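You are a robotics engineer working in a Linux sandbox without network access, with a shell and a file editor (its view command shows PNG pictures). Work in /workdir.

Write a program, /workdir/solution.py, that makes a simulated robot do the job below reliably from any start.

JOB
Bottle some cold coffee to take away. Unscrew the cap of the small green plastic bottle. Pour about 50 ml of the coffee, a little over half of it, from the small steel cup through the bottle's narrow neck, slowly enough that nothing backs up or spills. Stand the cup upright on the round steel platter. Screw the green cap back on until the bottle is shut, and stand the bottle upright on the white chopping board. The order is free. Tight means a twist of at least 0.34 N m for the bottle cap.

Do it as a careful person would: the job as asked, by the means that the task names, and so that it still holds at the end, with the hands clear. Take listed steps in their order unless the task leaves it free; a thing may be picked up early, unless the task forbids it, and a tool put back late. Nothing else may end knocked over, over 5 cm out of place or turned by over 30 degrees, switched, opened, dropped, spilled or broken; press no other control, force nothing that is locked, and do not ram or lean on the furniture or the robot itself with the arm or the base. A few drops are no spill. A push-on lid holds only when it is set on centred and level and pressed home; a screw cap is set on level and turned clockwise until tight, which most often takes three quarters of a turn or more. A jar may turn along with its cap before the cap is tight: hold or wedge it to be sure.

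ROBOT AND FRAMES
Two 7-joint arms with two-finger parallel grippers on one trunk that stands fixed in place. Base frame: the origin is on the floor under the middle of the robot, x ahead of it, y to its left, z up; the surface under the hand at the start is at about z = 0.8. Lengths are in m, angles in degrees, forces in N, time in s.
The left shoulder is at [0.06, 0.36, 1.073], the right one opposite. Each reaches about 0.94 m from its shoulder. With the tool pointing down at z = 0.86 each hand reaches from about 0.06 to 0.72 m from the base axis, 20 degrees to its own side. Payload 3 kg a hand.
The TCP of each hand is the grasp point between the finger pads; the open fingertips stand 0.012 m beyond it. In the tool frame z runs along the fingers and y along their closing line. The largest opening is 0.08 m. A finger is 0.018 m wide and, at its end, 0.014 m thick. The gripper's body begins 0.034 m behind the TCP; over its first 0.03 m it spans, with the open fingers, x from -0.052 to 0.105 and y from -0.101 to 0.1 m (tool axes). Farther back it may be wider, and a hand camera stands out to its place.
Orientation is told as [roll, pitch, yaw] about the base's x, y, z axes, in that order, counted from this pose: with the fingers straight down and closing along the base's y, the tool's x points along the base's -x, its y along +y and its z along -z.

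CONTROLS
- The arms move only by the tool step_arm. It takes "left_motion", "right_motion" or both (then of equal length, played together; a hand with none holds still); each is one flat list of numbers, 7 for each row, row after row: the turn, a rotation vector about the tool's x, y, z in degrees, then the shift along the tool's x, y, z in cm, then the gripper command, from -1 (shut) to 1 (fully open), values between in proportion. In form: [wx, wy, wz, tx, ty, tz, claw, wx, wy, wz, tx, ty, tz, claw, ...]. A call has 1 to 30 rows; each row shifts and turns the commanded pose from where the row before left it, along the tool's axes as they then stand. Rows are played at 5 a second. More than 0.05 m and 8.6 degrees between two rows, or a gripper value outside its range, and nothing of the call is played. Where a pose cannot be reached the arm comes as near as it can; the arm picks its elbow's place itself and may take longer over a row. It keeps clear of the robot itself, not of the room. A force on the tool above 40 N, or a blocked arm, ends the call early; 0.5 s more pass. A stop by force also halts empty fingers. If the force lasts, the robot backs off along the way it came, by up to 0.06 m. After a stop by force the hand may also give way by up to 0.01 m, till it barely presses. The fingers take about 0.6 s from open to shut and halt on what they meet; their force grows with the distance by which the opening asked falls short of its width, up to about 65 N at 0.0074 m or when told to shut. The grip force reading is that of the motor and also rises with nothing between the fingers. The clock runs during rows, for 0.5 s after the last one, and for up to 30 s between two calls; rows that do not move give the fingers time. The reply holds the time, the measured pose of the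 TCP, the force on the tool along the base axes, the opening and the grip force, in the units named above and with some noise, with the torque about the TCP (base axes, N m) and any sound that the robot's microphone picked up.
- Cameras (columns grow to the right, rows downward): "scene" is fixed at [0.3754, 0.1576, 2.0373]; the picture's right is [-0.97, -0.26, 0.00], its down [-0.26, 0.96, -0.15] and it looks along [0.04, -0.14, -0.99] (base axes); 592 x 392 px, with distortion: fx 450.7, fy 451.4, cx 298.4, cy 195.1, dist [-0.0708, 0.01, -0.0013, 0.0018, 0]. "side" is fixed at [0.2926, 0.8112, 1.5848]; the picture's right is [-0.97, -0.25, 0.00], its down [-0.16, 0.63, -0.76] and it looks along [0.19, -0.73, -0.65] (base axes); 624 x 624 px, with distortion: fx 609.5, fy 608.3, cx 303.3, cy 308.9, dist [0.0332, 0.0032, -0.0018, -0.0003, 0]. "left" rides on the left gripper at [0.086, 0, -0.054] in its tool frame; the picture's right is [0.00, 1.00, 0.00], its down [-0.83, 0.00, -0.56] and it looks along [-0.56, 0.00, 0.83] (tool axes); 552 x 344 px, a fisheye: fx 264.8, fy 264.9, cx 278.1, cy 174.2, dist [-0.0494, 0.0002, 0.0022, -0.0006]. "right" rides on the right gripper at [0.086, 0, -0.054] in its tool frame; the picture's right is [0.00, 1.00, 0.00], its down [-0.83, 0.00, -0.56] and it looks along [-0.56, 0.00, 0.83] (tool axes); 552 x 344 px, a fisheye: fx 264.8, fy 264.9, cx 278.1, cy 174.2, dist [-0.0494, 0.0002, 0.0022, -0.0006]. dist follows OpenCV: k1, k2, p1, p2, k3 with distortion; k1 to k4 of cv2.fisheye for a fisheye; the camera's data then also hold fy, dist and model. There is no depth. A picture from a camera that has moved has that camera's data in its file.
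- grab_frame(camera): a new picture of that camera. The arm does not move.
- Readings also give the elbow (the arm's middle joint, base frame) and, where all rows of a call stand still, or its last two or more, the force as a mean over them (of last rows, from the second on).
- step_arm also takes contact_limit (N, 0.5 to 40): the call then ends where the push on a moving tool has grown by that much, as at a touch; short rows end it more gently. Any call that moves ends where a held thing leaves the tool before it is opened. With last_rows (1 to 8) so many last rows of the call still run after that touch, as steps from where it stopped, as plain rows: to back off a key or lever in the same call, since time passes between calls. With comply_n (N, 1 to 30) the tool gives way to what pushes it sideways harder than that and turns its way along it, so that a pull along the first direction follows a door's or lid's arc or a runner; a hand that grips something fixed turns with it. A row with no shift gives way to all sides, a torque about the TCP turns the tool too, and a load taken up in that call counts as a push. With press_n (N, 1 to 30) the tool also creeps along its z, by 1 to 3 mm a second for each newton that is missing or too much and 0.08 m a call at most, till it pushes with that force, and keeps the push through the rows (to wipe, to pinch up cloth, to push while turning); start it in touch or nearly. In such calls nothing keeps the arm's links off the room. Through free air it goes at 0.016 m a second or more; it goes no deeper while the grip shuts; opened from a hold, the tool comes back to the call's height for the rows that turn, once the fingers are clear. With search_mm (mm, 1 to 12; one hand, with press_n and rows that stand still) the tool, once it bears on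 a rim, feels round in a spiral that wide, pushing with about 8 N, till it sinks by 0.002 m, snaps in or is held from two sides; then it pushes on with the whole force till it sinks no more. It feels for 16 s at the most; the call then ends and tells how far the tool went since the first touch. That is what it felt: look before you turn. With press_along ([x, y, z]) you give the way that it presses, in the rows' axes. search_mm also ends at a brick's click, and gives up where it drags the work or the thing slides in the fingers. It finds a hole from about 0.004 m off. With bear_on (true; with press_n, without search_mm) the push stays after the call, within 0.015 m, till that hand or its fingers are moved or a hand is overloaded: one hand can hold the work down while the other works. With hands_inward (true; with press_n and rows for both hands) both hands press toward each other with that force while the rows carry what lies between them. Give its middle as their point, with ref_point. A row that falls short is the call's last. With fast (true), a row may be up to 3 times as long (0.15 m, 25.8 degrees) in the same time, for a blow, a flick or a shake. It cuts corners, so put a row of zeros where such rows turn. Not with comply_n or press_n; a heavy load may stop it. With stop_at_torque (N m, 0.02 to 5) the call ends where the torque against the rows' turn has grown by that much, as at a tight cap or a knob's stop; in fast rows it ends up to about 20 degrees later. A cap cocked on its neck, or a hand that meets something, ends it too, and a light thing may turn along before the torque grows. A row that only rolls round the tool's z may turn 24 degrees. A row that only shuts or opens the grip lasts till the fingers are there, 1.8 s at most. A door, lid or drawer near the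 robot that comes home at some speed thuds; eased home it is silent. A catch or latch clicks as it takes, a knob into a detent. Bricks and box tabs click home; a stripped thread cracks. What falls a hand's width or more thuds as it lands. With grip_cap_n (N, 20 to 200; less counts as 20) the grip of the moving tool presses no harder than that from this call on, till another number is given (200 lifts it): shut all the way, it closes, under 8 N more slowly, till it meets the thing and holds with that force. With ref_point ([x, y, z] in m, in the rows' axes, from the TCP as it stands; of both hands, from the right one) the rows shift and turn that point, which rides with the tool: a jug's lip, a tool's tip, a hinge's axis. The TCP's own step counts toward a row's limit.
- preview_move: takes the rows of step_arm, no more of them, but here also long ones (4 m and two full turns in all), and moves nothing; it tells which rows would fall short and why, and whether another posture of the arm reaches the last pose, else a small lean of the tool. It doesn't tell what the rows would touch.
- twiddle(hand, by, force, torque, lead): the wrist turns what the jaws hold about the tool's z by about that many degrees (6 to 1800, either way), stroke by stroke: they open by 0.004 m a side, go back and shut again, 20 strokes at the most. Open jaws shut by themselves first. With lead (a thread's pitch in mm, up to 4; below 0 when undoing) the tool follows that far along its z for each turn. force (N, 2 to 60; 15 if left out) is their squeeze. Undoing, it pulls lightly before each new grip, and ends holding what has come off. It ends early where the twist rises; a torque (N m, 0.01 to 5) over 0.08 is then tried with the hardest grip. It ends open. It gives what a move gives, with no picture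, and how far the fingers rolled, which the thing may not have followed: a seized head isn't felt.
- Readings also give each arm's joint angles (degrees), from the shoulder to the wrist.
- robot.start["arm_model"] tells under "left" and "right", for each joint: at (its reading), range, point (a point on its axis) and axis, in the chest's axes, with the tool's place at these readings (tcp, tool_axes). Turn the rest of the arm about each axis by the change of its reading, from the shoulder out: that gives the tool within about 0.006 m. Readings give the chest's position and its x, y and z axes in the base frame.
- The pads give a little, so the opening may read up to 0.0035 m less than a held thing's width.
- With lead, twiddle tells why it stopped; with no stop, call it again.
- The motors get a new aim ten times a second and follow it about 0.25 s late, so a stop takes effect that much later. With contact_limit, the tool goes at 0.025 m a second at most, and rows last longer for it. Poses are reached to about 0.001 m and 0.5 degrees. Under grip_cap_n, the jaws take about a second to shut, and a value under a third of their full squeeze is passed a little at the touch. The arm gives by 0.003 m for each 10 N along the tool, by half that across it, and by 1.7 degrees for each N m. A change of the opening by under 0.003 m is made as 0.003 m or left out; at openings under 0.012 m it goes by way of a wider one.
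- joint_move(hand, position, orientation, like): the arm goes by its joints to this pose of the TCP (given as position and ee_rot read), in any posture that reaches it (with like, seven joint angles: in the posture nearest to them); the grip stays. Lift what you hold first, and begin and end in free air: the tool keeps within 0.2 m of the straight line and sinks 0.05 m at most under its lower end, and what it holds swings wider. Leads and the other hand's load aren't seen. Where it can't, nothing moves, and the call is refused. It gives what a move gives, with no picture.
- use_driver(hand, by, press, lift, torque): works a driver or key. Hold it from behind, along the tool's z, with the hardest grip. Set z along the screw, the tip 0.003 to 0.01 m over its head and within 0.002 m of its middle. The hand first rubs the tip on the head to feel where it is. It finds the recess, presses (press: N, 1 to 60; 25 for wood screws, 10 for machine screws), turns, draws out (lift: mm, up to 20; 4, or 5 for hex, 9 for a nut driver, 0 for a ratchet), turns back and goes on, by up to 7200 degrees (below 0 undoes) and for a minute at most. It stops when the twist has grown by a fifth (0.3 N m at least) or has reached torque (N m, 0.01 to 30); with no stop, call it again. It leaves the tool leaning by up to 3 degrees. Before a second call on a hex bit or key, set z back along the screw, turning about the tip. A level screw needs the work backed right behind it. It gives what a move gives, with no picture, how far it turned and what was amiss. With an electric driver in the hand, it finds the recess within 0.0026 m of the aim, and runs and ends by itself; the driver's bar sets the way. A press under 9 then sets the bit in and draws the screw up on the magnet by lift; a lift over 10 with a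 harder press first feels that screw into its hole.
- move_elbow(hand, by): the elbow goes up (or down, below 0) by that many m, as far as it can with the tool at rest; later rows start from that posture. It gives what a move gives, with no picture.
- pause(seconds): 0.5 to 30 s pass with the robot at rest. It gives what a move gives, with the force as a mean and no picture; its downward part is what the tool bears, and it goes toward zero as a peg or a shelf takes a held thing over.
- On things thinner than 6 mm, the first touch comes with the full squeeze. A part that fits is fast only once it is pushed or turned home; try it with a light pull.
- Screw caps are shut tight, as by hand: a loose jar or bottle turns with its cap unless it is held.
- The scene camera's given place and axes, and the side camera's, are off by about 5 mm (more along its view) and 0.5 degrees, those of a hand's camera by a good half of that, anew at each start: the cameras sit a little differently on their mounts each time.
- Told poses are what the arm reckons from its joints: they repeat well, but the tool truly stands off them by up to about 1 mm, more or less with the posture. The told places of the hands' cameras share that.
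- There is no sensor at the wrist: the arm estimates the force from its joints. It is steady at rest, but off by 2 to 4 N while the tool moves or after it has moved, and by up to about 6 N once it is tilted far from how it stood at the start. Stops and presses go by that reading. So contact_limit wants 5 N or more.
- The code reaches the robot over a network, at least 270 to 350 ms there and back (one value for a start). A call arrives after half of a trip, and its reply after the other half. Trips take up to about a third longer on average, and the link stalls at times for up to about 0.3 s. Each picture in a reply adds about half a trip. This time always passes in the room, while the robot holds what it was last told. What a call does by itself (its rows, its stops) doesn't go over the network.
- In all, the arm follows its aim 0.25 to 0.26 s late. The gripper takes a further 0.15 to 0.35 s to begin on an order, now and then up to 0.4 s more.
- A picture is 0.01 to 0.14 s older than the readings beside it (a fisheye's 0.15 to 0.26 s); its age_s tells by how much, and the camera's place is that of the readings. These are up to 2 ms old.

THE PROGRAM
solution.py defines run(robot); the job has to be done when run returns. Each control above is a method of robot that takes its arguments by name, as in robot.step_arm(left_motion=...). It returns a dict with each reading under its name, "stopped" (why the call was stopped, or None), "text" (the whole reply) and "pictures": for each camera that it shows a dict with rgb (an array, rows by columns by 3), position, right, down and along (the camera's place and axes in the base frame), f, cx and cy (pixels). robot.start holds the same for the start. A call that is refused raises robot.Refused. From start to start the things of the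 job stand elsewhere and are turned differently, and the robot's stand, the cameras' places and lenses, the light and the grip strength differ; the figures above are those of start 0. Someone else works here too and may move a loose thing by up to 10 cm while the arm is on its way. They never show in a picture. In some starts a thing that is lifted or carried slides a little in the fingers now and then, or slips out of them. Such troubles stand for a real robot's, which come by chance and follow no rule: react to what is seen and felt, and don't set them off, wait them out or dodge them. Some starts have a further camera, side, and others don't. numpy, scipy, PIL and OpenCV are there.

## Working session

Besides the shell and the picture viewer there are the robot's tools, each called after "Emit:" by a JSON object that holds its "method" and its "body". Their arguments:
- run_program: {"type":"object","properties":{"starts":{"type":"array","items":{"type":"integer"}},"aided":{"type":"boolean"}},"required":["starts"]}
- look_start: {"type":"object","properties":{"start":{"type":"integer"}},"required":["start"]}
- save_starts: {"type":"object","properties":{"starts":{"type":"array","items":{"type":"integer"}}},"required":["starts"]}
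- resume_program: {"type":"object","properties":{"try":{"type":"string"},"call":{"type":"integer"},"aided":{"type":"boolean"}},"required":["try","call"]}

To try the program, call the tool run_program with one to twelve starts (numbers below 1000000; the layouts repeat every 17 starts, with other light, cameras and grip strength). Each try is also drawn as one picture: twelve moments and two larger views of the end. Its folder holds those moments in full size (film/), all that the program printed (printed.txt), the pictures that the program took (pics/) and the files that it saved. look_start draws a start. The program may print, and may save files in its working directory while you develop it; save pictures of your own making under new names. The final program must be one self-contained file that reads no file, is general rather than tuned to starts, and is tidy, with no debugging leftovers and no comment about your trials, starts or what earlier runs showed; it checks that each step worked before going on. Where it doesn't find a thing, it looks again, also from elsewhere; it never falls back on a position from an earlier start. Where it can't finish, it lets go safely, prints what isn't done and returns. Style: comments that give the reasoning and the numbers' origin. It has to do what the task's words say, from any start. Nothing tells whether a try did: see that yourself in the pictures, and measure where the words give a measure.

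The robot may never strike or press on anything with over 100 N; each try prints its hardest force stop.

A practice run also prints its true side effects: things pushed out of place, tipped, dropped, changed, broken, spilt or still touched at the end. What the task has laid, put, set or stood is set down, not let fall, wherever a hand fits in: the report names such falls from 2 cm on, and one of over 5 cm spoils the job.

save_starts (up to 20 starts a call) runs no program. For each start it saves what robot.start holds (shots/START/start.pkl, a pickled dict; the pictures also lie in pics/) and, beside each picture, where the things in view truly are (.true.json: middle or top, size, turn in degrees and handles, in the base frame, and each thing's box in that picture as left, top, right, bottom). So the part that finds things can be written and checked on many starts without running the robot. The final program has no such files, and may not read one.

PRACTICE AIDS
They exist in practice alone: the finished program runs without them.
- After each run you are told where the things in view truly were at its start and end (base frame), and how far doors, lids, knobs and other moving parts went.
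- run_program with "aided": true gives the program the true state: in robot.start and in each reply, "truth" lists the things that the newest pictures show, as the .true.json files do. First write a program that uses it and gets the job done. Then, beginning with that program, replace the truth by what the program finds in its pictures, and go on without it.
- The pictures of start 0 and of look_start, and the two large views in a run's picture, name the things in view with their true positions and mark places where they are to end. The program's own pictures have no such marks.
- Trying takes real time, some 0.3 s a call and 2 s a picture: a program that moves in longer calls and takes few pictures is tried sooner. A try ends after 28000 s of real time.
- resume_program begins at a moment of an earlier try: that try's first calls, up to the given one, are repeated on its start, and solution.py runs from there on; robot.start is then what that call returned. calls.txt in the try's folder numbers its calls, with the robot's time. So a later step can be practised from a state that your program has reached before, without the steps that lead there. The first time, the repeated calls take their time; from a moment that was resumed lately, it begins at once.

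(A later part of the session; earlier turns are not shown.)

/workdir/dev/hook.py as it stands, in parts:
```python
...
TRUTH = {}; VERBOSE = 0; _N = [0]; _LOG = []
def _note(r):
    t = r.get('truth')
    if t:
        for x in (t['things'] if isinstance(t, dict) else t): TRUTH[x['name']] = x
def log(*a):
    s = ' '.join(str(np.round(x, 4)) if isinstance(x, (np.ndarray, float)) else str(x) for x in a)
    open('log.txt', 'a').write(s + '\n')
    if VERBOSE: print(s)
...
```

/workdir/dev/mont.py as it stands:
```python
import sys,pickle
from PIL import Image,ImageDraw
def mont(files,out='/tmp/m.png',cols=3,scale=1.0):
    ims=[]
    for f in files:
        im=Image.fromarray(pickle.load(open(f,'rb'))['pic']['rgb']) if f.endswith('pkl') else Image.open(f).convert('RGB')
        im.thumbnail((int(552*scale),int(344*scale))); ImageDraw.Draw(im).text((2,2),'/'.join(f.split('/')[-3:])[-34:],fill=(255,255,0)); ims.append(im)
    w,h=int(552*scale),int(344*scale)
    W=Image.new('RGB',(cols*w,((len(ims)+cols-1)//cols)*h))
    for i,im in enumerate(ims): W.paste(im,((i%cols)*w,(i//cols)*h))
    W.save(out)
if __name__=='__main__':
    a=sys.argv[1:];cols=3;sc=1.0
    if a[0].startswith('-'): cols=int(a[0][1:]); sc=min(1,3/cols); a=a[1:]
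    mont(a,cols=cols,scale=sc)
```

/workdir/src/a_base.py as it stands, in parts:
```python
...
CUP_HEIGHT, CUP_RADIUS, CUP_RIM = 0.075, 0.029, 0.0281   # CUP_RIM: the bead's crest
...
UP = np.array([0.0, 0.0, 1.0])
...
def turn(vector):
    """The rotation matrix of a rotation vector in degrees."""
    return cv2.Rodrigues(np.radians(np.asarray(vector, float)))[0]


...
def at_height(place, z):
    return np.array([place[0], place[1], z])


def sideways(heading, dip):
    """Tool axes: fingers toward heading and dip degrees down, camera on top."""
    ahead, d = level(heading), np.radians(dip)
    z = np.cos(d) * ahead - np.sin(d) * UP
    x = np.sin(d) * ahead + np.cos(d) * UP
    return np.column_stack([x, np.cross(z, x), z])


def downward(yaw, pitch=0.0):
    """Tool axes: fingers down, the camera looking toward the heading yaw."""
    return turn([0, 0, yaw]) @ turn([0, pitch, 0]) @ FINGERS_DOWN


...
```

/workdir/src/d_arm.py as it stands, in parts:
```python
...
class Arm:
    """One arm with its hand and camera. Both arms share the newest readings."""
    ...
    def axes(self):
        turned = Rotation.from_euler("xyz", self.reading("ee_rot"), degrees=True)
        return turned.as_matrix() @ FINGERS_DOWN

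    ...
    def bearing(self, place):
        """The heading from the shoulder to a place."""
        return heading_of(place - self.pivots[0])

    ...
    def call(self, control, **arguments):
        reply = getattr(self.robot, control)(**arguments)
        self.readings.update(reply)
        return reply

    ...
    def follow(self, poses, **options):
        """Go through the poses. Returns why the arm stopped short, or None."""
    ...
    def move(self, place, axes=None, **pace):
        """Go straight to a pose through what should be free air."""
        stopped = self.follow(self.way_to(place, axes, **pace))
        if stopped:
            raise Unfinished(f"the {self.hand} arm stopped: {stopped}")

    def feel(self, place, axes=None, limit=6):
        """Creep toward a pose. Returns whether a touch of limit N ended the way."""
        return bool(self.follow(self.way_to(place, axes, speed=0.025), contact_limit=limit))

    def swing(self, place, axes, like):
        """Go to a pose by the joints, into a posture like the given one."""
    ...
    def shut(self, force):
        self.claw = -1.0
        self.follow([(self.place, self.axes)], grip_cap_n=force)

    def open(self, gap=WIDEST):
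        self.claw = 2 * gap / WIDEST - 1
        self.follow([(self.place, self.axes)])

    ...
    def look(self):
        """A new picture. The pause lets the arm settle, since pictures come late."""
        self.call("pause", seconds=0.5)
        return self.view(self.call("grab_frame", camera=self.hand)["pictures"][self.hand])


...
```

Emit:
{"method": "run_program", "body": {"starts": [2,5,6,9,13,1,3,4], "aided": true}}

```text
start 2: the program ran to its end; ended at 13 s after 10 calls; force stops 0; side effects: none; picture: runs/020_start2/film.png
truly, at the start (base frame, m): lime juice bottle middle [0.48, 0.055, 0.871], turned -165.0 degrees; steel cup middle [0.508, 0.239, 0.838], turned -52.0 degrees; platter top [0.429, 0.614, 0.804], turned 0.0 degrees; white chopping board top [0.479, -0.404, 0.814], turned -7.0 degrees; bottle cap middle [0.48, 0.055, 0.938], turned -165.0 degrees; salt pot cap middle [0.464, -0.235, 0.965], turned -7.0 degrees; left press lid middle [0.817, -0.234, 1.051], turned to 17.5 degrees (shut 0.0, open 42.0); slice of bread middle [0.717, -0.287, 1.004]; slice of bread middle [0.719, -0.286, 0.991]; slice of bread middle [0.719, -0.287, 0.979]; slice of bread middle [0.719, -0.287, 0.966]; salt pot middle [0.464, -0.235, 0.887], turned -7.0 degrees; left press dial middle [0.611, -0.25, 0.864], turned to 0.0 degrees (shut 0.0, open 240.0); slice of bread middle [0.661, 0.021, 0.81]; drip tray middle [0.628, -0.354, 0.915], turned 180.0 degrees; slice of tomato middle [0.645, 0.49, 0.808], turned 180.0 degrees
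truly, at the end (base frame, m): lime juice bottle middle [0.48, 0.055, 0.871], turned -165.0 degrees; steel cup middle [0.508, 0.239, 0.838], turned -52.0 degrees; platter top [0.429, 0.614, 0.804], turned 0.0 degrees; white chopping board top [0.479, -0.404, 0.814], turned -7.0 degrees; salt pot cap middle [0.464, -0.235, 0.965], turned -7.0 degrees; bottle cap middle [0.48, 0.055, 0.938], turned -165.0 degrees; salt pot middle [0.464, -0.235, 0.887], turned -7.0 degrees; slice of bread middle [0.717, -0.287, 1.004]; slice of bread middle [0.719, -0.286, 0.991]; slice of bread middle [0.719, -0.287, 0.979]; slice of bread middle [0.719, -0.287, 0.966]; left press dial middle [0.611, -0.25, 0.864], turned to 0.0 degrees (shut 0.0, open 240.0); drip tray middle [0.628, -0.354, 0.915], turned 180.0 degrees; left press lid middle [0.817, -0.234, 1.051], turned to 17.5 degrees (shut 0.0, open 42.0)
truly, parts that move: left press lid turns from 0 (shut) to 42 (open) degrees: 17.5 at the start, 17.5 to 17.5 on the way, 17.5 at the end; left press dial turns from 0 (shut) to 240 (open) degrees: 0 at the start, 0 to 0 on the way, 0 at the end; right press dial turns from 0 (shut) to 240 (open) degrees: 0 at the start, 0 to 0 on the way, 0 at the end; right press lid turns from 0 (shut) to 42 (open) degrees: 20.5 at the start, 20.5 to 20.5 on the way, 20.5 at the end

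start 5: the program ran to its end; ended at 15 s after 10 calls; force stops 0; side effects: none; picture: runs/020_start5/film.png
truly, at the start (base frame, m): lime juice bottle middle [0.337, 0.117, 0.871], turned -150.0 degrees; steel cup middle [0.441, 0.238, 0.838], turned -38.0 degrees; platter top [0.356, 0.5, 0.804], turned -89.0 degrees; white chopping board top [0.363, -0.45, 0.814], turned 180.0 degrees; left press lid middle [0.717, -0.234, 1.051], turned to 17.5 degrees (shut 0.0, open 42.0); slice of bread middle [0.617, -0.287, 1.004]; slice of bread middle [0.619, -0.286, 0.991]; sandwich press plug middle [0.932, -0.01, 1.16], turned -90.0 degrees; slice of bread middle [0.619, -0.287, 0.979]; slice of bread middle [0.619, -0.287, 0.966]; tomato ketchup bottle flip lid middle [0.85, 0.15, 1.0], turned to -0.0 degrees (shut 0.0, open 150.0); sandwich press cord middle [0.91, -0.024, 0.949]; left press dial middle [0.511, -0.25, 0.864], turned to 0.0 degrees (shut 0.0, open 240.0); slice of bread middle [0.676, 0.021, 0.81]; slice of bread middle [0.561, 0.022, 0.81]; drip tray middle [0.528, -0.354, 0.915], turned 180.0 degrees
truly, at the end (base frame, m): lime juice bottle middle [0.337, 0.117, 0.871], turned -150.0 degrees; steel cup middle [0.441, 0.238, 0.838], turned -38.0 degrees; platter top [0.356, 0.5, 0.804], turned -89.0 degrees; white chopping board top [0.363, -0.45, 0.814], turned 180.0 degrees; slice of bread middle [0.617, -0.287, 1.004]; bottle cap middle [0.337, 0.117, 0.938], turned -150.0 degrees; slice of bread middle [0.619, -0.286, 0.991]; slice of bread middle [0.619, -0.287, 0.979]; slice of bread middle [0.619, -0.287, 0.966]; left press lid middle [0.717, -0.234, 1.051], turned to 17.5 degrees (shut 0.0, open 42.0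); drip tray middle [0.528, -0.354, 0.915], turned 180.0 degrees; left press dial middle [0.511, -0.25, 0.864], turned to 0.0 degrees (shut 0.0, open 240.0); slice of bread middle [0.561, 0.137, 0.81]
truly, parts that move: left press lid turns from 0 (shut) to 42 (open) degrees: 17.5 at the start, 17.5 to 17.5 on the way, 17.5 at the end; tomato ketchup bottle flip lid turns from 0 (shut) to 150 (open) degrees: -0 at the start, -0 to -0 on the way, -0 at the end; left press dial turns from 0 (shut) to 240 (open) degrees: 0 at the start, 0 to 0 on the way, 0 at the end; right press lid turns from 0 (shut) to 42 (open) degrees: 20.5 at the start, 20.5 to 20.5 on the way, 20.5 at the end; right press dial turns from 0 (shut) to 240 (open) degrees: 0 at the start, 0 to 0 on the way, 0 at the end

start 6: the program ran to its end; ended at 13 s after 10 calls; force stops 0; side effects: none; picture: runs/020_start6/film.png
truly, at the start (base frame, m): lime juice bottle middle [0.463, 0.167, 0.871], turned 64.0 degrees; steel cup middle [0.541, 0.286, 0.838], turned -56.0 degrees; platter top [0.476, 0.634, 0.804], turned -77.0 degrees; white chopping board top [0.524, -0.262, 0.814], turned 6.0 degrees; salt pot cap middle [0.472, -0.1, 0.965], turned 6.0 degrees; bottle cap middle [0.463, 0.167, 0.938], turned 64.0 degrees; salt pot middle [0.472, -0.1, 0.887], turned 6.0 degrees
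truly, at the end (base frame, m): lime juice bottle middle [0.463, 0.167, 0.871], turned 64.0 degrees; steel cup middle [0.541, 0.286, 0.838], turned -56.0 degrees; platter top [0.476, 0.634, 0.804], turned -77.0 degrees; white chopping board top [0.524, -0.262, 0.814], turned 6.0 degrees; salt pot cap middle [0.472, -0.1, 0.965], turned 6.0 degrees; bottle cap middle [0.463, 0.167, 0.938], turned 64.0 degrees; salt pot middle [0.472, -0.1, 0.887], turned 6.0 degrees; slice of bread middle [0.767, -0.236, 1.004]; slice of bread middle [0.769, -0.236, 0.991]; drip tray middle [0.678, -0.304, 0.915], turned -180.0 degrees; chopping board middle [0.52, -0.224, 0.807], turned 6.0 degrees; slice of bread middle [0.769, -0.237, 0.979]; left press dial middle [0.661, -0.2, 0.864], turned to 0.0 degrees (shut 0.0, open 240.0); slice of bread middle [0.769, -0.236, 0.966]
truly, parts that move: right press dial turns from 0 (shut) to 240 (open) degrees: 0 at the start, 0 to 0 on the way, 0 at the end; left press dial turns from 0 (shut) to 240 (open) degrees: 0 at the start, 0 to 0 on the way, 0 at the end

start 9: the program ran to its end; ended at 12 s after 10 calls; force stops 0; side effects: none; picture: runs/020_start9/film.png
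truly, at the start (base frame, m): lime juice bottle middle [0.461, 0.045, 0.871], turned 44.0 degrees; steel cup middle [0.564, 0.173, 0.838], turned -123.0 degrees; platter top [0.51, 0.42, 0.804], turned 180.0 degrees; white chopping board top [0.519, -0.44, 0.814], turned -7.0 degrees; slice of bread middle [0.767, -0.337, 1.004]; salt pot cap middle [0.503, -0.271, 0.965], turned -7.0 degrees; slice of bread middle [0.769, -0.336, 0.991]; slice of bread middle [0.769, -0.337, 0.979]; slice of bread middle [0.769, -0.337, 0.966]; left press lid middle [0.867, -0.284, 1.051], turned to 17.5 degrees (shut 0.0, open 42.0); drip tray middle [0.678, -0.404, 0.915], turned 180.0 degrees; left press dial middle [0.66, -0.3, 0.864], turned to 0.0 degrees (shut 0.0, open 240.0); salt pot middle [0.503, -0.271, 0.887], turned -7.0 degrees; bottle cap middle [0.461, 0.045, 0.938], turned 44.0 degrees; right press lid middle [0.87, -0.528, 1.058], turned to 20.5 degrees (shut 0.0, open 42.0); chopping board middle [0.524, -0.402, 0.807], turned -7.0 degrees
truly, at the end (base frame, m): lime juice bottle middle [0.461, 0.045, 0.871], turned 44.0 degrees; steel cup middle [0.564, 0.173, 0.838], turned -123.0 degrees; platter top [0.51, 0.42, 0.804], turned 180.0 degrees; white chopping board top [0.519, -0.44, 0.814], turned -7.0 degrees; salt pot cap middle [0.503, -0.271, 0.965], turned -7.0 degrees; bottle cap middle [0.461, 0.045, 0.938], turned 44.0 degrees; salt pot middle [0.503, -0.271, 0.887], turned -7.0 degrees; slice of bread middle [0.767, -0.337, 1.004]; left press dial middle [0.66, -0.3, 0.864], turned to 0.0 degrees (shut 0.0, open 240.0)
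truly, parts that move: left press lid turns from 0 (shut) to 42 (open) degrees: 17.5 at the start, 17.5 to 17.5 on the way, 17.5 at the end; left press dial turns from 0 (shut) to 240 (open) degrees: 0 at the start, 0 to 0 on the way, 0 at the end; right press lid turns from 0 (shut) to 42 (open) degrees: 20.5 at the start, 20.5 to 20.5 on the way, 20.5 at the end

start 13: the program ran to its end; ended at 14 s after 10 calls; force stops 0; side effects: none; picture: runs/020_start13/film.png
truly, at the start (base frame, m): lime juice bottle middle [0.414, 0.27, 0.871], turned 9.0 degrees; steel cup middle [0.509, 0.328, 0.838], turned 96.0 degrees; platter top [0.44, 0.701, 0.804], turned -85.0 degrees; white chopping board top [0.442, -0.319, 0.814], turned -174.0 degrees; bottle cap middle [0.414, 0.27, 0.938], turned 9.0 degrees; slice of bread middle [0.717, -0.187, 1.004]; slice of bread middle [0.719, -0.186, 0.991]; slice of bread middle [0.719, -0.187, 0.979]; left press lid middle [0.817, -0.134, 1.051], turned to 17.5 degrees (shut 0.0, open 42.0); slice of bread middle [0.719, -0.187, 0.966]; left press dial middle [0.611, -0.15, 0.864], turned to 0.0 degrees (shut 0.0, open 240.0); slice of bread middle [0.661, 0.121, 0.81]
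truly, at the end (base frame, m): lime juice bottle middle [0.414, 0.27, 0.871], turned 9.0 degrees; steel cup middle [0.509, 0.328, 0.838], turned 96.0 degrees; platter top [0.44, 0.701, 0.804], turned -85.0 degrees; white chopping board top [0.442, -0.319, 0.814], turned -174.0 degrees; bottle cap middle [0.414, 0.27, 0.938], turned 9.0 degrees; slice of bread middle [0.717, -0.187, 1.004]; slice of bread middle [0.719, -0.186, 0.991]; drip tray middle [0.628, -0.254, 0.915], turned 180.0 degrees; slice of bread middle [0.719, -0.187, 0.979]; slice of bread middle [0.719, -0.187, 0.966]; left press dial middle [0.611, -0.15, 0.864], turned to 0.0 degrees (shut 0.0, open 240.0); salt pot cap middle [0.495, -0.481, 0.965], turned -174.0 degrees; left press lid middle [0.817, -0.134, 1.051], turned to 17.5 degrees (shut 0.0, open 42.0)
truly, parts that move: left press lid turns from 0 (shut) to 42 (open) degrees: 17.5 at the start, 17.5 to 17.5 on the way, 17.5 at the end; left press dial turns from 0 (shut) to 240 (open) degrees: 0 at the start, 0 to 0 on the way, 0 at the end; right press dial turns from 0 (shut) to 240 (open) degrees: 0 at the start, 0 to 0 on the way, 0 at the end; right press lid turns from 0 (shut) to 42 (open) degrees: 20.5 at the start, 20.5 to 20.5 on the way, 20.5 at the end

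start 1: the program ran to its end; ended at 13 s after 10 calls; force stops 0; side effects: none; picture: runs/020_start1/film.png
truly, at the start (base frame, m): lime juice bottle middle [0.485, -0.077, 0.871], turned 23.0 degrees; steel cup middle [0.499, 0.177, 0.838], turned 53.0 degrees; platter top [0.43, 0.587, 0.804], turned -88.0 degrees; white chopping board top [0.472, -0.399, 0.814], turned -171.0 degrees; slice of bread middle [0.717, -0.336, 1.004]; left press lid middle [0.817, -0.283, 1.051], turned to 17.5 degrees (shut 0.0, open 42.0); slice of bread middle [0.719, -0.336, 0.991]; slice of bread middle [0.719, -0.337, 0.979]; slice of bread middle [0.719, -0.336, 0.966]; drip tray middle [0.628, -0.404, 0.915], turned -180.0 degrees; left press dial middle [0.611, -0.3, 0.864], turned to 0.0 degrees (shut 0.0, open 240.0); right press lid middle [0.82, -0.527, 1.058], turned to 20.5 degrees (shut 0.0, open 42.0); bottle cap middle [0.485, -0.077, 0.938], turned 23.0 degrees; spice jar middle [0.9, 0.275, 1.5], turned -92.0 degrees; lid middle [0.95, 0.35, 1.067], turned -85.0 degrees; spice jar middle [0.9, 0.2, 1.5], turned -98.0 degrees
truly, at the end (base frame, m): lime juice bottle middle [0.485, -0.077, 0.871], turned 23.0 degrees; steel cup middle [0.499, 0.177, 0.838], turned 53.0 degrees; platter top [0.43, 0.587, 0.804], turned -88.0 degrees; white chopping board top [0.472, -0.399, 0.814], turned -171.0 degrees; bottle cap middle [0.485, -0.077, 0.938], turned 23.0 degrees; slice of bread middle [0.717, -0.336, 1.004]; slice of bread middle [0.719, -0.336, 0.991]; slice of bread middle [0.719, -0.337, 0.979]; left press dial middle [0.611, -0.3, 0.864], turned to 0.0 degrees (shut 0.0, open 240.0); slice of bread middle [0.719,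 -0.336, 0.966]; drip tray middle [0.628, -0.404, 0.915], turned -180.0 degrees; left press lid middle [0.817, -0.283, 1.051], turned to 17.5 degrees (shut 0.0, open 42.0)
truly, parts that move: left press lid turns from 0 (shut) to 42 (open) degrees: 17.5 at the start, 17.5 to 17.5 on the way, 17.5 at the end; left press dial turns from 0 (shut) to 240 (open) degrees: 0 at the start, 0 to 0 on the way, 0 at the end; right press lid turns from 0 (shut) to 42 (open) degrees: 20.5 at the start, 20.5 to 20.5 on the way, 20.5 at the end; right press dial turns from 0 (shut) to 240 (open) degrees: 0 at the start, 0 to 0 on the way, 0 at the end

start 3: the program ran to its end; ended at 13 s after 10 calls; force stops 0; side effects: none; picture: runs/020_start3/film.png
truly, at the start (base frame, m): lime juice bottle middle [0.436, -0.1, 0.871], turned 58.0 degrees; steel cup middle [0.419, 0.153, 0.838], turned -167.0 degrees; platter top [0.4, 0.416, 0.804], turned -97.0 degrees; white chopping board top [0.413, -0.55, 0.814], turned -180.0 degrees; slice of bread middle [0.667, -0.386, 1.004]; left press lid middle [0.767, -0.333, 1.051], turned to 17.5 degrees (shut 0.0, open 42.0); slice of bread middle [0.669, -0.386, 0.991]; slice of bread middle [0.669, -0.387, 0.979]; slice of bread middle [0.669, -0.386, 0.966]; bottle cap middle [0.436, -0.1, 0.938], turned 58.0 degrees; lid middle [0.9, 0.3, 1.067], turned -85.0 degrees; drip tray middle [0.578, -0.454, 0.915], turned -180.0 degrees; left press dial middle [0.561, -0.35, 0.864], turned to 0.0 degrees (shut 0.0, open 240.0); slice of cheese middle [0.65, 0.225, 0.811]; slice of cheese middle [0.65, 0.225, 0.808]; side plate middle [0.65, 0.225, 0.81], turned 180.0 degrees
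truly, at the end (base frame, m): lime juice bottle middle [0.436, -0.1, 0.871], turned 58.0 degrees; steel cup middle [0.419, 0.153, 0.838], turned -167.0 degrees; platter top [0.4, 0.416, 0.804], turned -97.0 degrees; white chopping board top [0.413, -0.55, 0.814], turned -180.0 degrees; bottle cap middle [0.436, -0.1, 0.938], turned 58.0 degrees; slice of bread middle [0.667, -0.386, 1.004]; slice of bread middle [0.669, -0.386, 0.991]; slice of bread middle [0.669, -0.387, 0.979]; slice of bread middle [0.669, -0.386, 0.966]; left press lid middle [0.767, -0.333, 1.051], turned to 17.5 degrees (shut 0.0, open 42.0); left press dial middle [0.561, -0.35, 0.864], turned to 0.0 degrees (shut 0.0, open 240.0); steel platter middle [0.4, 0.416, 0.811], turned -97.0 degrees; drip tray middle [0.578, -0.454, 0.915], turned -180.0 degrees
truly, parts that move: left press lid turns from 0 (shut) to 42 (open) degrees: 17.5 at the start, 17.5 to 17.5 on the way, 17.5 at the end; left press dial turns from 0 (shut) to 240 (open) degrees: 0 at the start, 0 to 0 on the way, 0 at the end; right press lid turns from 0 (shut) to 42 (open) degrees: 20.5 at the start, 20.5 to 20.5 on the way, 20.5 at the end; right press dial turns from 0 (shut) to 240 (open) degrees: 0 at the start, 0 to 0 on the way, 0 at the end

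start 4: the program ran to its end; ended at 13 s after 10 calls; force stops 0; side effects: none; picture: runs/020_start4/film.png
truly, at the start (base frame, m): lime juice bottle middle [0.312, 0.01, 0.871], turned -164.0 degrees; steel cup middle [0.347, 0.272, 0.838], turned 12.0 degrees; platter top [0.32, 0.624, 0.804], turned -87.0 degrees; white chopping board top [0.363, -0.45, 0.814], turned -180.0 degrees; left press lid middle [0.717, -0.233, 1.051], turned to 17.5 degrees (shut 0.0, open 42.0); slice of bread middle [0.617, -0.286, 1.004]; slice of bread middle [0.619, -0.286, 0.991]; slice of bread middle [0.619, -0.287, 0.979]; slice of bread middle [0.619, -0.286, 0.966]; sandwich press plug middle [0.932, -0.01, 1.16], turned -90.0 degrees; bottle cap middle [0.312, 0.01, 0.938], turned -164.0 degrees; slice of tomato middle [0.545, 0.49, 0.808], turned -180.0 degrees; slice of cheese middle [0.6, 0.325, 0.811]; slice of cheese middle [0.6, 0.325, 0.808]; side plate middle [0.6, 0.325, 0.81], turned 180.0 degrees; left press dial middle [0.511, -0.25, 0.864], turned to 0.0 degrees (shut 0.0, open 240.0)
truly, at the end (base frame, m): lime juice bottle middle [0.312, 0.01, 0.871], turned -164.0 degrees; steel cup middle [0.347, 0.272, 0.838], turned 12.0 degrees; platter top [0.32, 0.624, 0.804], turned -87.0 degrees; white chopping board top [0.363, -0.45, 0.814], turned -180.0 degrees; slice of bread middle [0.617, -0.286, 1.004]; slice of bread middle [0.619, -0.286, 0.991]; slice of bread middle [0.619, -0.287, 0.979]; slice of bread middle [0.619, -0.286, 0.966]; left press lid middle [0.717, -0.233, 1.051], turned to 17.5 degrees (shut 0.0, open 42.0); bottle cap middle [0.312, 0.01, 0.938], turned -164.0 degrees; drip tray middle [0.528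, -0.354, 0.915], turned -180.0 degrees; left press dial middle [0.511, -0.25, 0.864], turned to 0.0 degrees (shut 0.0, open 240.0); slice of bread middle [0.561, 0.137, 0.81]
truly, parts that move: left press lid turns from 0 (shut) to 42 (open) degrees: 17.5 at the start, 17.5 to 17.5 on the way, 17.5 at the end; left press dial turns from 0 (shut) to 240 (open) degrees: 0 at the start, 0 to 0 on the way, 0 at the end; right press lid turns from 0 (shut) to 42 (open) degrees: 20.5 at the start, 20.5 to 20.5 on the way, 20.5 at the end; right press dial turns from 0 (shut) to 240 (open) degrees: 0 at the start, 0 to 0 on the way, 0 at the end
```

```bash
cd /workdir; ls runs/020*; cat tr.py
```

```text
runs/020_start1:
calls.txt
film
film.png
log.txt
pics
printed.txt
solution.py
v000l.pkl
v000r.pkl
v003l.pkl
v005r.pkl
v008l.pkl
v010r.pkl

runs/020_start13:
calls.txt
film
film.png
log.txt
pics
printed.txt
solution.py
v000l.pkl
v000r.pkl
v003l.pkl
v005r.pkl
v008l.pkl
v010r.pkl

runs/020_start2:
calls.txt
film
film.png
log.txt
pics
printed.txt
solution.py
v000l.pkl
v000r.pkl
v003l.pkl
v005r.pkl
v008l.pkl
v010r.pkl

runs/020_start3:
calls.txt
film
film.png
log.txt
pics
printed.txt
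solution.py
v000l.pkl
v000r.pkl
v003l.pkl
v005r.pkl
v008l.pkl
v010r.pkl

runs/020_start4:
calls.txt
film
film.png
log.txt
pics
printed.txt
solution.py
v000l.pkl
v000r.pkl
v003l.pkl
v005r.pkl
v008l.pkl
v010r.pkl

runs/020_start5:
calls.txt
film
film.png
log.txt
pics
printed.txt
solution.py
v000l.pkl
v000r.pkl
v003l.pkl
v005r.pkl
v008l.pkl
v010r.pkl

runs/020_start6:
calls.txt
film
film.png
log.txt
pics
printed.txt
solution.py
v000l.pkl
v000r.pkl
v003l.pkl
v005r.pkl
v008l.pkl
v010r.pkl

runs/020_start9:
calls.txt
film
film.png
log.txt
pics
printed.txt
solution.py
v000l.pkl
v000r.pkl
v003l.pkl
v005r.pkl
v008l.pkl
v010r.pkl
import json,glob,pickle,os
def truth(s):
    T={}
    for f in glob.glob(f'shots/{s}/pics/*.true.json'):
        for t in json.load(open(f))['things']:
            T[t['name']]=t
    return T
if __name__=='__main__':
  for s in sorted(int(x) for x in os.listdir('shots')):
    T=truth(s); d=pickle.load(open(f'shots/{s}/start.pkl','rb'))
    print(s, list(d['pictures']), d['left_position'], d['right_position'], d['chest position'], d['pictures']['scene']['position'], d['pictures']['scene']['rgb'].shape, d['pictures']['left']['rgb'].shape,d['pictures']['left']['f'],d['pictures']['left'].get('model'))
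    for n in ['lime juice bottle','bottle cap','steel cup','platter','steel platter','white chopping board','chopping board','salt pot']:
        t=T.get(n)
        if t: print('    ',n,t.get('centre',t.get('top')),t['size'],t['yaw'],t.get('foot_top_z'))
    print('    ',[k for k in T if k not in ['lime juice bottle','bottle cap','steel cup','platter','steel platter','white chopping board','chopping board','salt pot']])
```

```bash
cd /workdir; python dev/mont.py -4 runs/020_start{2,5,13,3}/v0{03l,08l,10r,05r}.pkl
```

```text
(no output)
```

View /tmp/m.png

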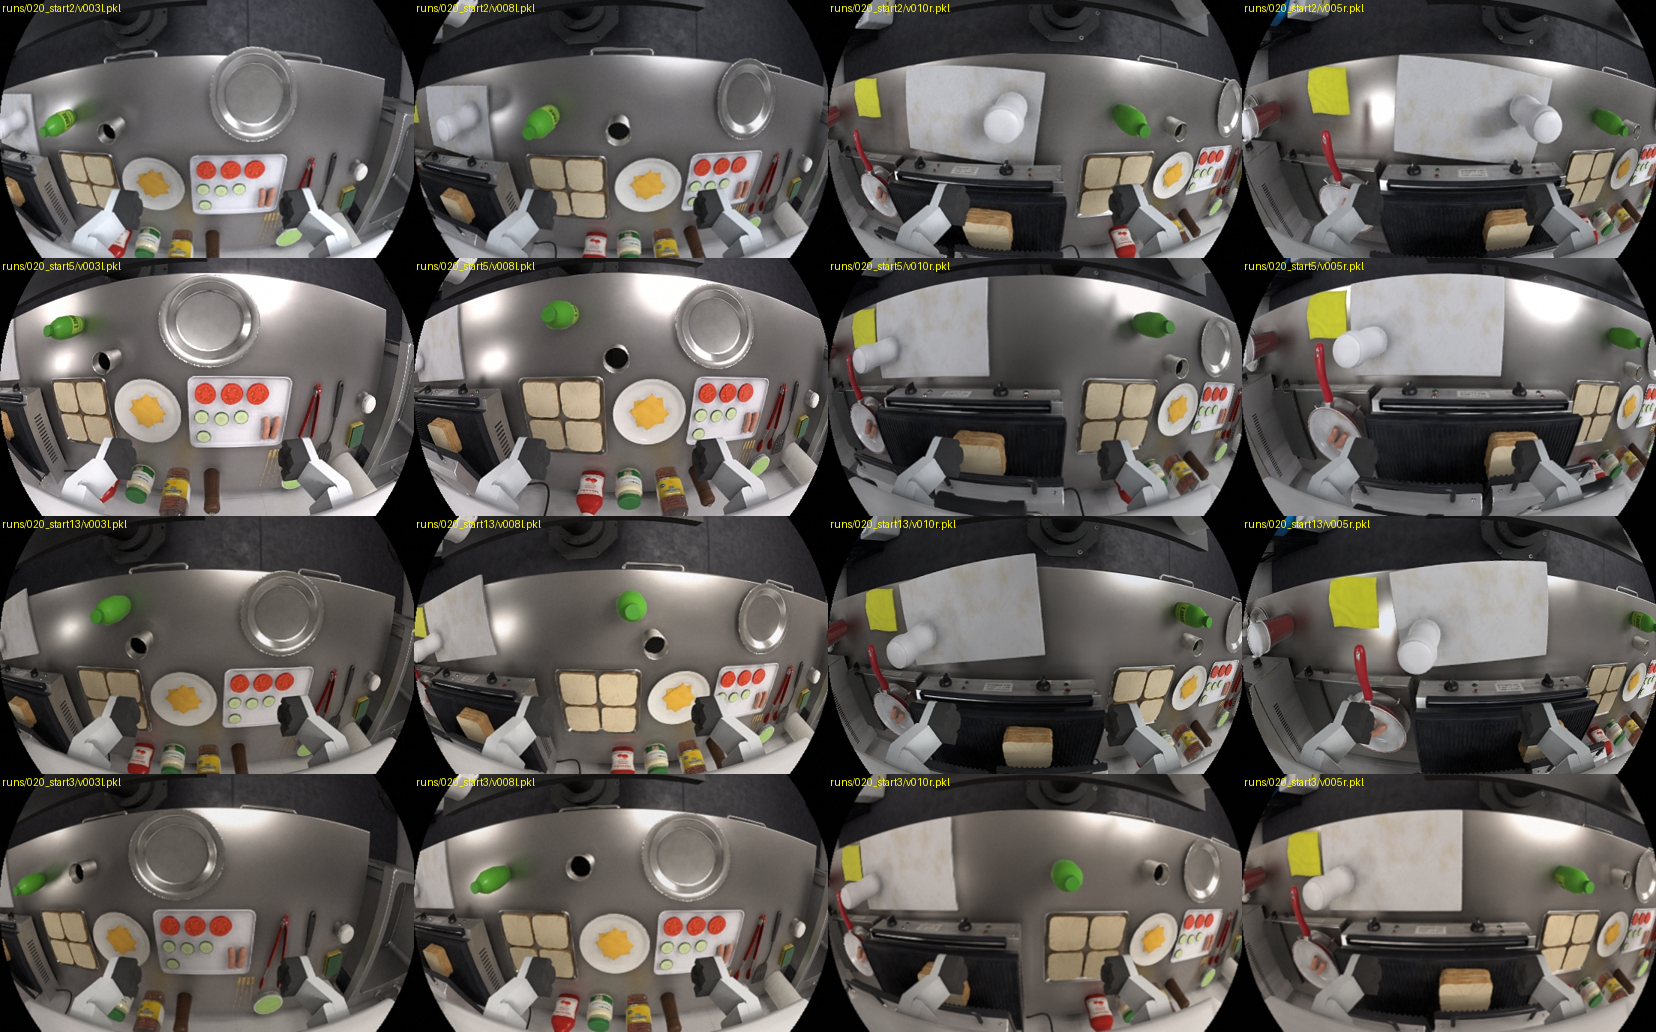

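```bash
cd /workdir; tail -3 runs/019_start0/calls.txt; cat > dev/s2.py <<'EOF'

def run(robot):
    rd = dict(robot.start); _note(rd)
    L, R = arms = [Arm(robot, rd, h) for h in ('left', 'right')]
    L.mount, R.mount = np.array([0.0864, 0.0001, -0.0581]), np.array([0.0865, 0.0034, -0.0537]); L.claw = R.claw = -1
    def tr():
        log('   truth', *[(n, TRUTH[n]['centre'], TRUTH[n]['yaw']) for n in ('bottle cap', 'lime juice bottle', 'steel cup') if n in TRUTH])
    P = np.array([0.507, 0.396, 0.804]); rim = np.array([0.0271, 0, -0.0026])
    A = sideways(L.bearing(P) - 65, 15); g = P + CUP_HEIGHT * UP - A @ rim
    L.move(g + [0, 0, 0.09], A, speed=0.15); L.look()
    L.move(g + [0, 0, 0.012], A, speed=0.1); L.look(); L.call('grab_frame', camera='side')
    L.feel(g - [0, 0, 0.006]); L.look(); L.open(); L.move(L.place - 0.06 * L.axes[:, 2], speed=0.1); L.look(); tr()
    L.move(L.place + [0, 0, 0.15])
    B = np.array([0.5228, -0.0148, 0.8]); A = sideways(L.bearing(B) + 50, 6); g = at_height(B, 0.853) - 0.004 * A[:, 2]; pre = g - 0.09 * A[:, 2]
    R.move([0.42, -0.25, 1.0], downward(20))
    L.swing(pre + [0, 0, 0.15], A, [30, 15, 10, 140, -110, 60, -15]); L.look()
    L.move(pre + [0, 0, 0.05]); L.look(); L.move(g - 0.05 * A[:, 2]); L.look(); L.move(g, speed=0.06); L.shut(40); L.look(); tr()
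    A = downward(R.bearing(B))
    R.move(at_height(B, 1.0), A); R.look()
    R.move(at_height(B, 0.97), A); R.look()
    R.move(at_height(B, 0.959), A); R.look(); tr()
    R.feel(at_height(B, 0.940), A); R.look(); tr()
    R.call('twiddle', hand='right', by=720, force=25, lead=3, torque=0.45); R.look(); tr()
    R.shut(60); R.look()
    R.follow([(R.place, R.axes @ turn([0, 0, 2 * i])) for i in range(1, 11)], stop_at_torque=0.42); R.look(); tr()
    R.open(0.05); R.look(); tr(); L.open(); L.move(L.place - 0.07 * L.axes[:, 2], speed=0.1); L.move(L.place + [0, 0.1, 0.1])
    R.move(at_height(B, 0.943), A); R.look(); R.shut(60); R.move(at_height(B, 0.975), speed=0.05); R.look(); tr()
    S = np.array([0.55, -0.36, 0.975]); R.move(S, downward(R.bearing(S)), speed=0.15); R.look(); tr()
    R.feel(at_height(S, 0.95)); R.open(); R.move(at_height(S, 1.06)); R.look(); tr()
EOF
cat src/a_base.py src/b_cup.py src/d_arm.py dev/hook.py dev/s2.py > solution.py
```

```text
84 143.4 s step_arm
85 143.8 s grab_frame
86 144.4 s grab_frame
```

Emit:
{"method": "resume_program", "body": {"try": "019_start0", "call": 84, "aided": true}}

```text
start 0: the program ran to its end; ended at 304 s after 71 calls; force stops 0; side effects: spilled 8 ml or g; something was spilt; picture: runs/021_start0/film.png
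truly, at the start (base frame, m): lime juice bottle middle [0.523, -0.014, 0.871], turned -157.0 degrees; steel cup middle [0.478, 0.149, 0.838], turned -26.0 degrees; platter top [0.507, 0.396, 0.804], turned 95.0 degrees; white chopping board top [0.553, -0.357, 0.814], turned -173.0 degrees; slice of bread middle [0.767, -0.387, 1.004]; slice of bread middle [0.769, -0.386, 0.991]; slice of bread middle [0.769, -0.387, 0.979]; slice of bread middle [0.769, -0.387, 0.966]; salt pot cap middle [0.61, -0.517, 0.965], turned -173.0 degrees; bottle cap middle [0.523, -0.014, 0.938], turned -157.0 degrees; left press dial middle [0.66, -0.35, 0.864], turned to 0.0 degrees (shut 0.0, open 240.0); drip tray middle [0.678, -0.454, 0.915], turned 180.0 degrees; left press lid middle [0.867, -0.334, 1.051], turned to 17.5 degrees (shut 0.0, open 42.0); chopping board middle [0.558, -0.394, 0.807], turned -173.0 degrees; salt pot middle [0.61, -0.517, 0.887], turned -173.0 degrees; steel platter middle [0.507, 0.396, 0.811], turned 95.0 degrees
truly, at the end (base frame, m): lime juice bottle middle [0.551, -0.376, 0.885], turned 163.0 degrees; steel cup middle [0.508, 0.395, 0.842], turned 15.0 degrees; platter top [0.507, 0.396, 0.804], turned 95.0 degrees; white chopping board top [0.553, -0.357, 0.814], turned -173.0 degrees; bottle cap middle [0.551, -0.376, 0.952], turned 80.0 degrees; salt pot cap middle [0.61, -0.517, 0.965], turned -173.0 degrees; drip tray middle [0.678, -0.454, 0.915], turned 180.0 degrees; left press dial middle [0.66, -0.35, 0.864], turned to 0.0 degrees (shut 0.0, open 240.0); slice of bread middle [0.767, -0.387, 1.004]; slice of bread middle [0.769, -0.386, 0.991]; slice of bread middle [0.769, -0.387, 0.979]; slice of bread middle [0.769,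 -0.387, 0.966]; salt pot middle [0.61, -0.517, 0.887], turned -173.0 degrees; chopping board middle [0.558, -0.394, 0.807], turned -173.0 degrees; slice of bread middle [0.711, 0.037, 0.81]; right counter drawer middle [0.554, 0.147, 0.676], slid to 0.0 (shut 0.0, open 0.38)
truly, parts that move: left press dial turns from 0 (shut) to 240 (open) degrees: 0 at the start, 0 to 0 on the way, 0 at the end; left press lid turns from 0 (shut) to 42 (open) degrees: 17.5 at the start, 17.5 to 17.5 on the way, 17.5 at the end; right counter drawer slides from 0 (shut) to 380 (open) mm: 0 at the start, 0 to 0 on the way, 0 at the end; left counter drawer slides from 0 (shut) to 380 (open) mm: 0 at the start, 0 to 0 on the way, 0 at the end
```

```bash
cd /workdir; cat runs/021_start0/log.txt
```

```text
1 step_arm left  t 147.1   [0.5051, 0.4008, 0.9415] [-3.0, 2.5, 1.5] [0.39, -0.51, 0.16] 0.0547 36.9 [-14   7 -16 146  84  78  28]
4 step_arm left  t 151.0   [0.5054, 0.4001, 0.8635] [-4.2, 1.2, 1.4] [0.48, -0.46, 0.24] 0.0547 36.8 [-14  21 -14 142  89  80  17]
8 step_arm left {'contact_limit': 6} t 155.5 stopped in row 5 (left hand): the force on the tool changed by as much as was asked; the commanded pose now lies on the row's line, as far along as the tool got  [0.5052, 0.3996, 0.8529] [-3.5, 3.4, 2.2] [0.48, -0.42, 0.11] 0.0547 36.6 [-15  23 -14 142  90  80  16]
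11 step_arm left  t 158.8   [0.5052, 0.3995, 0.8529] [-3.4, 3.1, 2.0] [0.5, -0.42, 0.1] 0.0797 0.0 [-14  23 -14 142  90  80  16]
12 step_arm left  t 160.8   [0.4761, 0.45, 0.8683] [-3.0, 0.9, 1.0] [0.41, -0.45, 0.1] 0.0797 0.1 [-19  21 -18 142  82  84  17]
   truth ('bottle cap', [0.425, -0.073, 0.99], 7.0) ('lime juice bottle', [0.523, -0.015, 0.871], -157.0) ('steel cup', [0.508, 0.395, 0.842], 15.0)
15 step_arm left  t 164.9   [0.476, 0.4497, 1.0182] [-4.7, 1.4, 2.4] [0.48, -0.33, 0.16] 0.0797 0.0 [-18  -5 -20 147  74  82  37]
16 step_arm right  t 167.7   [0.4201, -0.2504, 1.0001] [0.5, -0.3, -0.6] [0.12, 0.03, 0.0] 0.0281 62.4 [-31 -36  48 154  32  56 -28]
17 joint_move left  t 172.8   [0.4308, -0.0332, 1.0126] [-0.2, -0.5, 2.8] [0.41, 0.19, 0.07] 0.0797 0.1 [ 43   9  24 137 -99  81 -36]
20 step_arm left  t 176.6   [0.4309, -0.0327, 0.9131] [-0.8, 1.3, 1.9] [0.18, 0.04, -0.12] 0.0797 0.1 [  47   24   20  133 -103   86  -25]
23 step_arm left  t 180.1   [0.4707, -0.0253, 0.8588] [-0.2, -1.7, 1.6] [0.11, 0.06, 0.32] 0.0797 0.1 [  46   34   16  128 -109   86  -21]
26 step_arm left  t 184.4   [0.5184, -0.0159, 0.8528] [-0.7, -0.2, 2.1] [0.25, 0.15, -0.23] 0.0797 0.1 [  43   36   13  125 -114   82  -22]
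27 step_arm left {'grip_cap_n': 40} t 186.1   [0.5188, -0.0157, 0.8529] [-0.1, -0.7, 1.4] [0.3, 0.09, -0.15] 0.0652 36.9 [  43   36   13  125 -114   82  -22]
   truth ('bottle cap', [0.42, -0.25, 0.996], 7.0) ('lime juice bottle', [0.523, -0.015, 0.871], -157.0) ('steel cup', [0.508, 0.395, 0.842], 15.0)
30 step_arm right  t 190.7   [0.5228, -0.0146, 0.9991] [-0.2, -0.7, 0.5] [0.02, -0.04, 0.04] 0.0281 62.2 [-81 -22 113 117  24  56 -16]
33 step_arm right  t 194.4   [0.5222, -0.0149, 0.9704] [-1.3, -0.1, 0.5] [-0.05, -0.23, -0.04] 0.0281 61.9 [-88 -21 122 118  23  52 -16]
36 step_arm right  t 197.6   [0.5237, -0.0159, 0.9589] [-0.4, 0.1, 0.5] [-0.09, -0.06, -0.01] 0.0281 62.2 [-92 -21 126 119  22  50 -15]
   truth ('bottle cap', [0.523, -0.015, 0.954], 24.0) ('lime juice bottle', [0.523, -0.015, 0.871], -157.0) ('steel cup', [0.508, 0.395, 0.842], 15.0)
39 step_arm right {'contact_limit': 6} t 201.5 stopped in row 6 (right hand): the force on the tool changed by as much as was asked; the commanded pose now lies on the row's line, as far along as the tool got  [0.5232, -0.0146, 0.9454] [-0.1, -0.1, 1.7] [-0.11, 0.12, -0.01] 0.0281 62.3 [-101  -19  136  119   18   48  -13]
   truth ('bottle cap', [0.523, -0.014, 0.941], 24.0) ('lime juice bottle', [0.523, -0.015, 0.872], -157.0) ('steel cup', [0.508, 0.395, 0.842], 15.0)
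42 twiddle right {'by': 720, 'force': 25, 'lead': 3, 'torque': 0.45} t 260.3 the twist at the wrist rose to the torque asked for ['fingers rolled: 262.0', 'strokes: 7'] [0.523, -0.0153, 0.9422] [-0.8, 0.6, 0.4] [-0.06, 0.04, -0.1] 0.0441 0.1 [-124  -15  161  120    7   46 -139]
   truth ('bottle cap', [0.523, -0.015, 0.938], 121.0) ('lime juice bottle', [0.523, -0.015, 0.872], -157.0) ('steel cup', [0.508, 0.395, 0.842], 15.0)
45 step_arm right {'grip_cap_n': 60} t 263.6   [0.523, -0.0152, 0.9422] [-0.7, 0.8, 0.3] [-0.06, 0.06, -0.08] 0.0277 65.1 [-124  -15  161  120    7   46 -139]
48 step_arm right {'stop_at_torque': 0.42} t 266.9 stopped in row 3 (right hand): the torque grew by the amount asked; the commanded pose is now the measured one  [0.5226, -0.0151, 0.9423] [-0.4, 0.9, 0.1] [-0.21, -0.05, -0.37] 0.0277 64.9 [-124  -15  160  120    7   46 -137]
   truth ('bottle cap', [0.523, -0.015, 0.938], 119.0) ('lime juice bottle', [0.523, -0.015, 0.872], -158.0) ('steel cup', [0.508, 0.395, 0.842], 15.0)
51 step_arm right  t 270.2   [0.5228, -0.0152, 0.9422] [-0.9, 1.2, 0.2] [-0.23, 0.03, -0.15] 0.0497 0.0 [-124  -15  160  120    7   46 -138]
   truth ('bottle cap', [0.523, -0.015, 0.938], 118.0) ('lime juice bottle', [0.523, -0.015, 0.872], -158.0) ('steel cup', [0.508, 0.395, 0.842], 15.0)
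54 step_arm left  t 273.5   [0.5185, -0.016, 0.8529] [0.8, 0.0, 0.7] [0.26, -0.19, -0.09] 0.0799 0.1 [  43   35   13  125 -115   82  -22]
55 step_arm left  t 275.6   [0.45, -0.0283, 0.8604] [0.4, -1.7, 2.2] [0.3, -0.09, -0.02] 0.0799 0.1 [  48   32   17  130 -108   87  -20]
56 step_arm left  t 277.7   [0.4495, 0.0721, 0.9599] [0.2, -1.3, 1.9] [0.04, -0.02, 0.1] 0.0799 0.0 [  42    6   15  150 -110   76  -23]
57 step_arm right  t 282.6   [0.5232, -0.0154, 0.9439] [-0.1, -0.8, 0.5] [0.09, 0.01, -0.05] 0.0497 0.1 [-90 -24 124 119  27  50 -18]
60 step_arm right {'grip_cap_n': 60} t 286.6   [0.5229, -0.0149, 0.9438] [-0.1, -0.2, 0.3] [0.03, 0.03, -0.04] 0.0277 64.9 [-90 -24 124 119  27  50 -18]
61 step_arm right  t 288.7   [0.5224, -0.0148, 0.9748] [-0.1, 0.4, -0.5] [-0.12, 0.02, -0.01] 0.0277 65.3 [-87 -22 120 118  24  53 -16]
   truth ('bottle cap', [0.523, -0.015, 0.969], 118.0) ('lime juice bottle', [0.523, -0.015, 0.902], -158.0) ('steel cup', [0.508, 0.395, 0.842], 15.0)
64 step_arm right  t 294.4   [0.5501, -0.3609, 0.9758] [-0.6, 1.0, -0.7] [-0.16, -0.01, -0.05] 0.0277 64.8 [-99  14 100 136 -18  48  13]
   truth ('bottle cap', [0.55, -0.36, 0.97], 82.0) ('lime juice bottle', [0.55, -0.361, 0.904], 165.0) ('steel cup', [0.508, 0.395, 0.842], 15.0)
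67 step_arm right {'contact_limit': 6} t 298.6 stopped in row 7 (right hand): the force on the tool changed by as much as was asked; the commanded pose now lies on the row's line, as far along as the tool got  [0.5501, -0.3602, 0.9579] [-0.8, -0.2, -0.6] [-0.07, -0.12, -0.08] 0.0277 64.7 [-92  10  92 137 -15  44  10]
68 step_arm right  t 300.3   [0.55, -0.3601, 0.9577] [-0.8, -0.2, -0.3] [-0.09, -0.1, -0.08] 0.0797 0.0 [-92  10  92 137 -15  44  10]
69 step_arm right  t 302.2   [0.5494, -0.3601, 1.0605] [-0.3, 0.4, 0.1] [0.01, -0.02, -0.05] 0.0797 0.0 [-112   22  116  130  -23   62   18]
   truth ('bottle cap', [0.551, -0.376, 0.952], 80.0) ('lime juice bottle', [0.551, -0.376, 0.885], 163.0) ('steel cup', [0.508, 0.395, 0.842], 15.0)
```

```bash
cd /workdir/runs/021_start0; ls pics | grep side; python ../../dev/mont.py -4 v003l.pkl v006l.pkl $(ls pics/*side*.png | tail -1) v014l.pkl v022l.pkl v025l.pkl v032r.pkl v035r.pkl v041r.pkl v053r.pkl v066r.pkl v071r.pkl
```

```text
118_side.json
118_side.png
```

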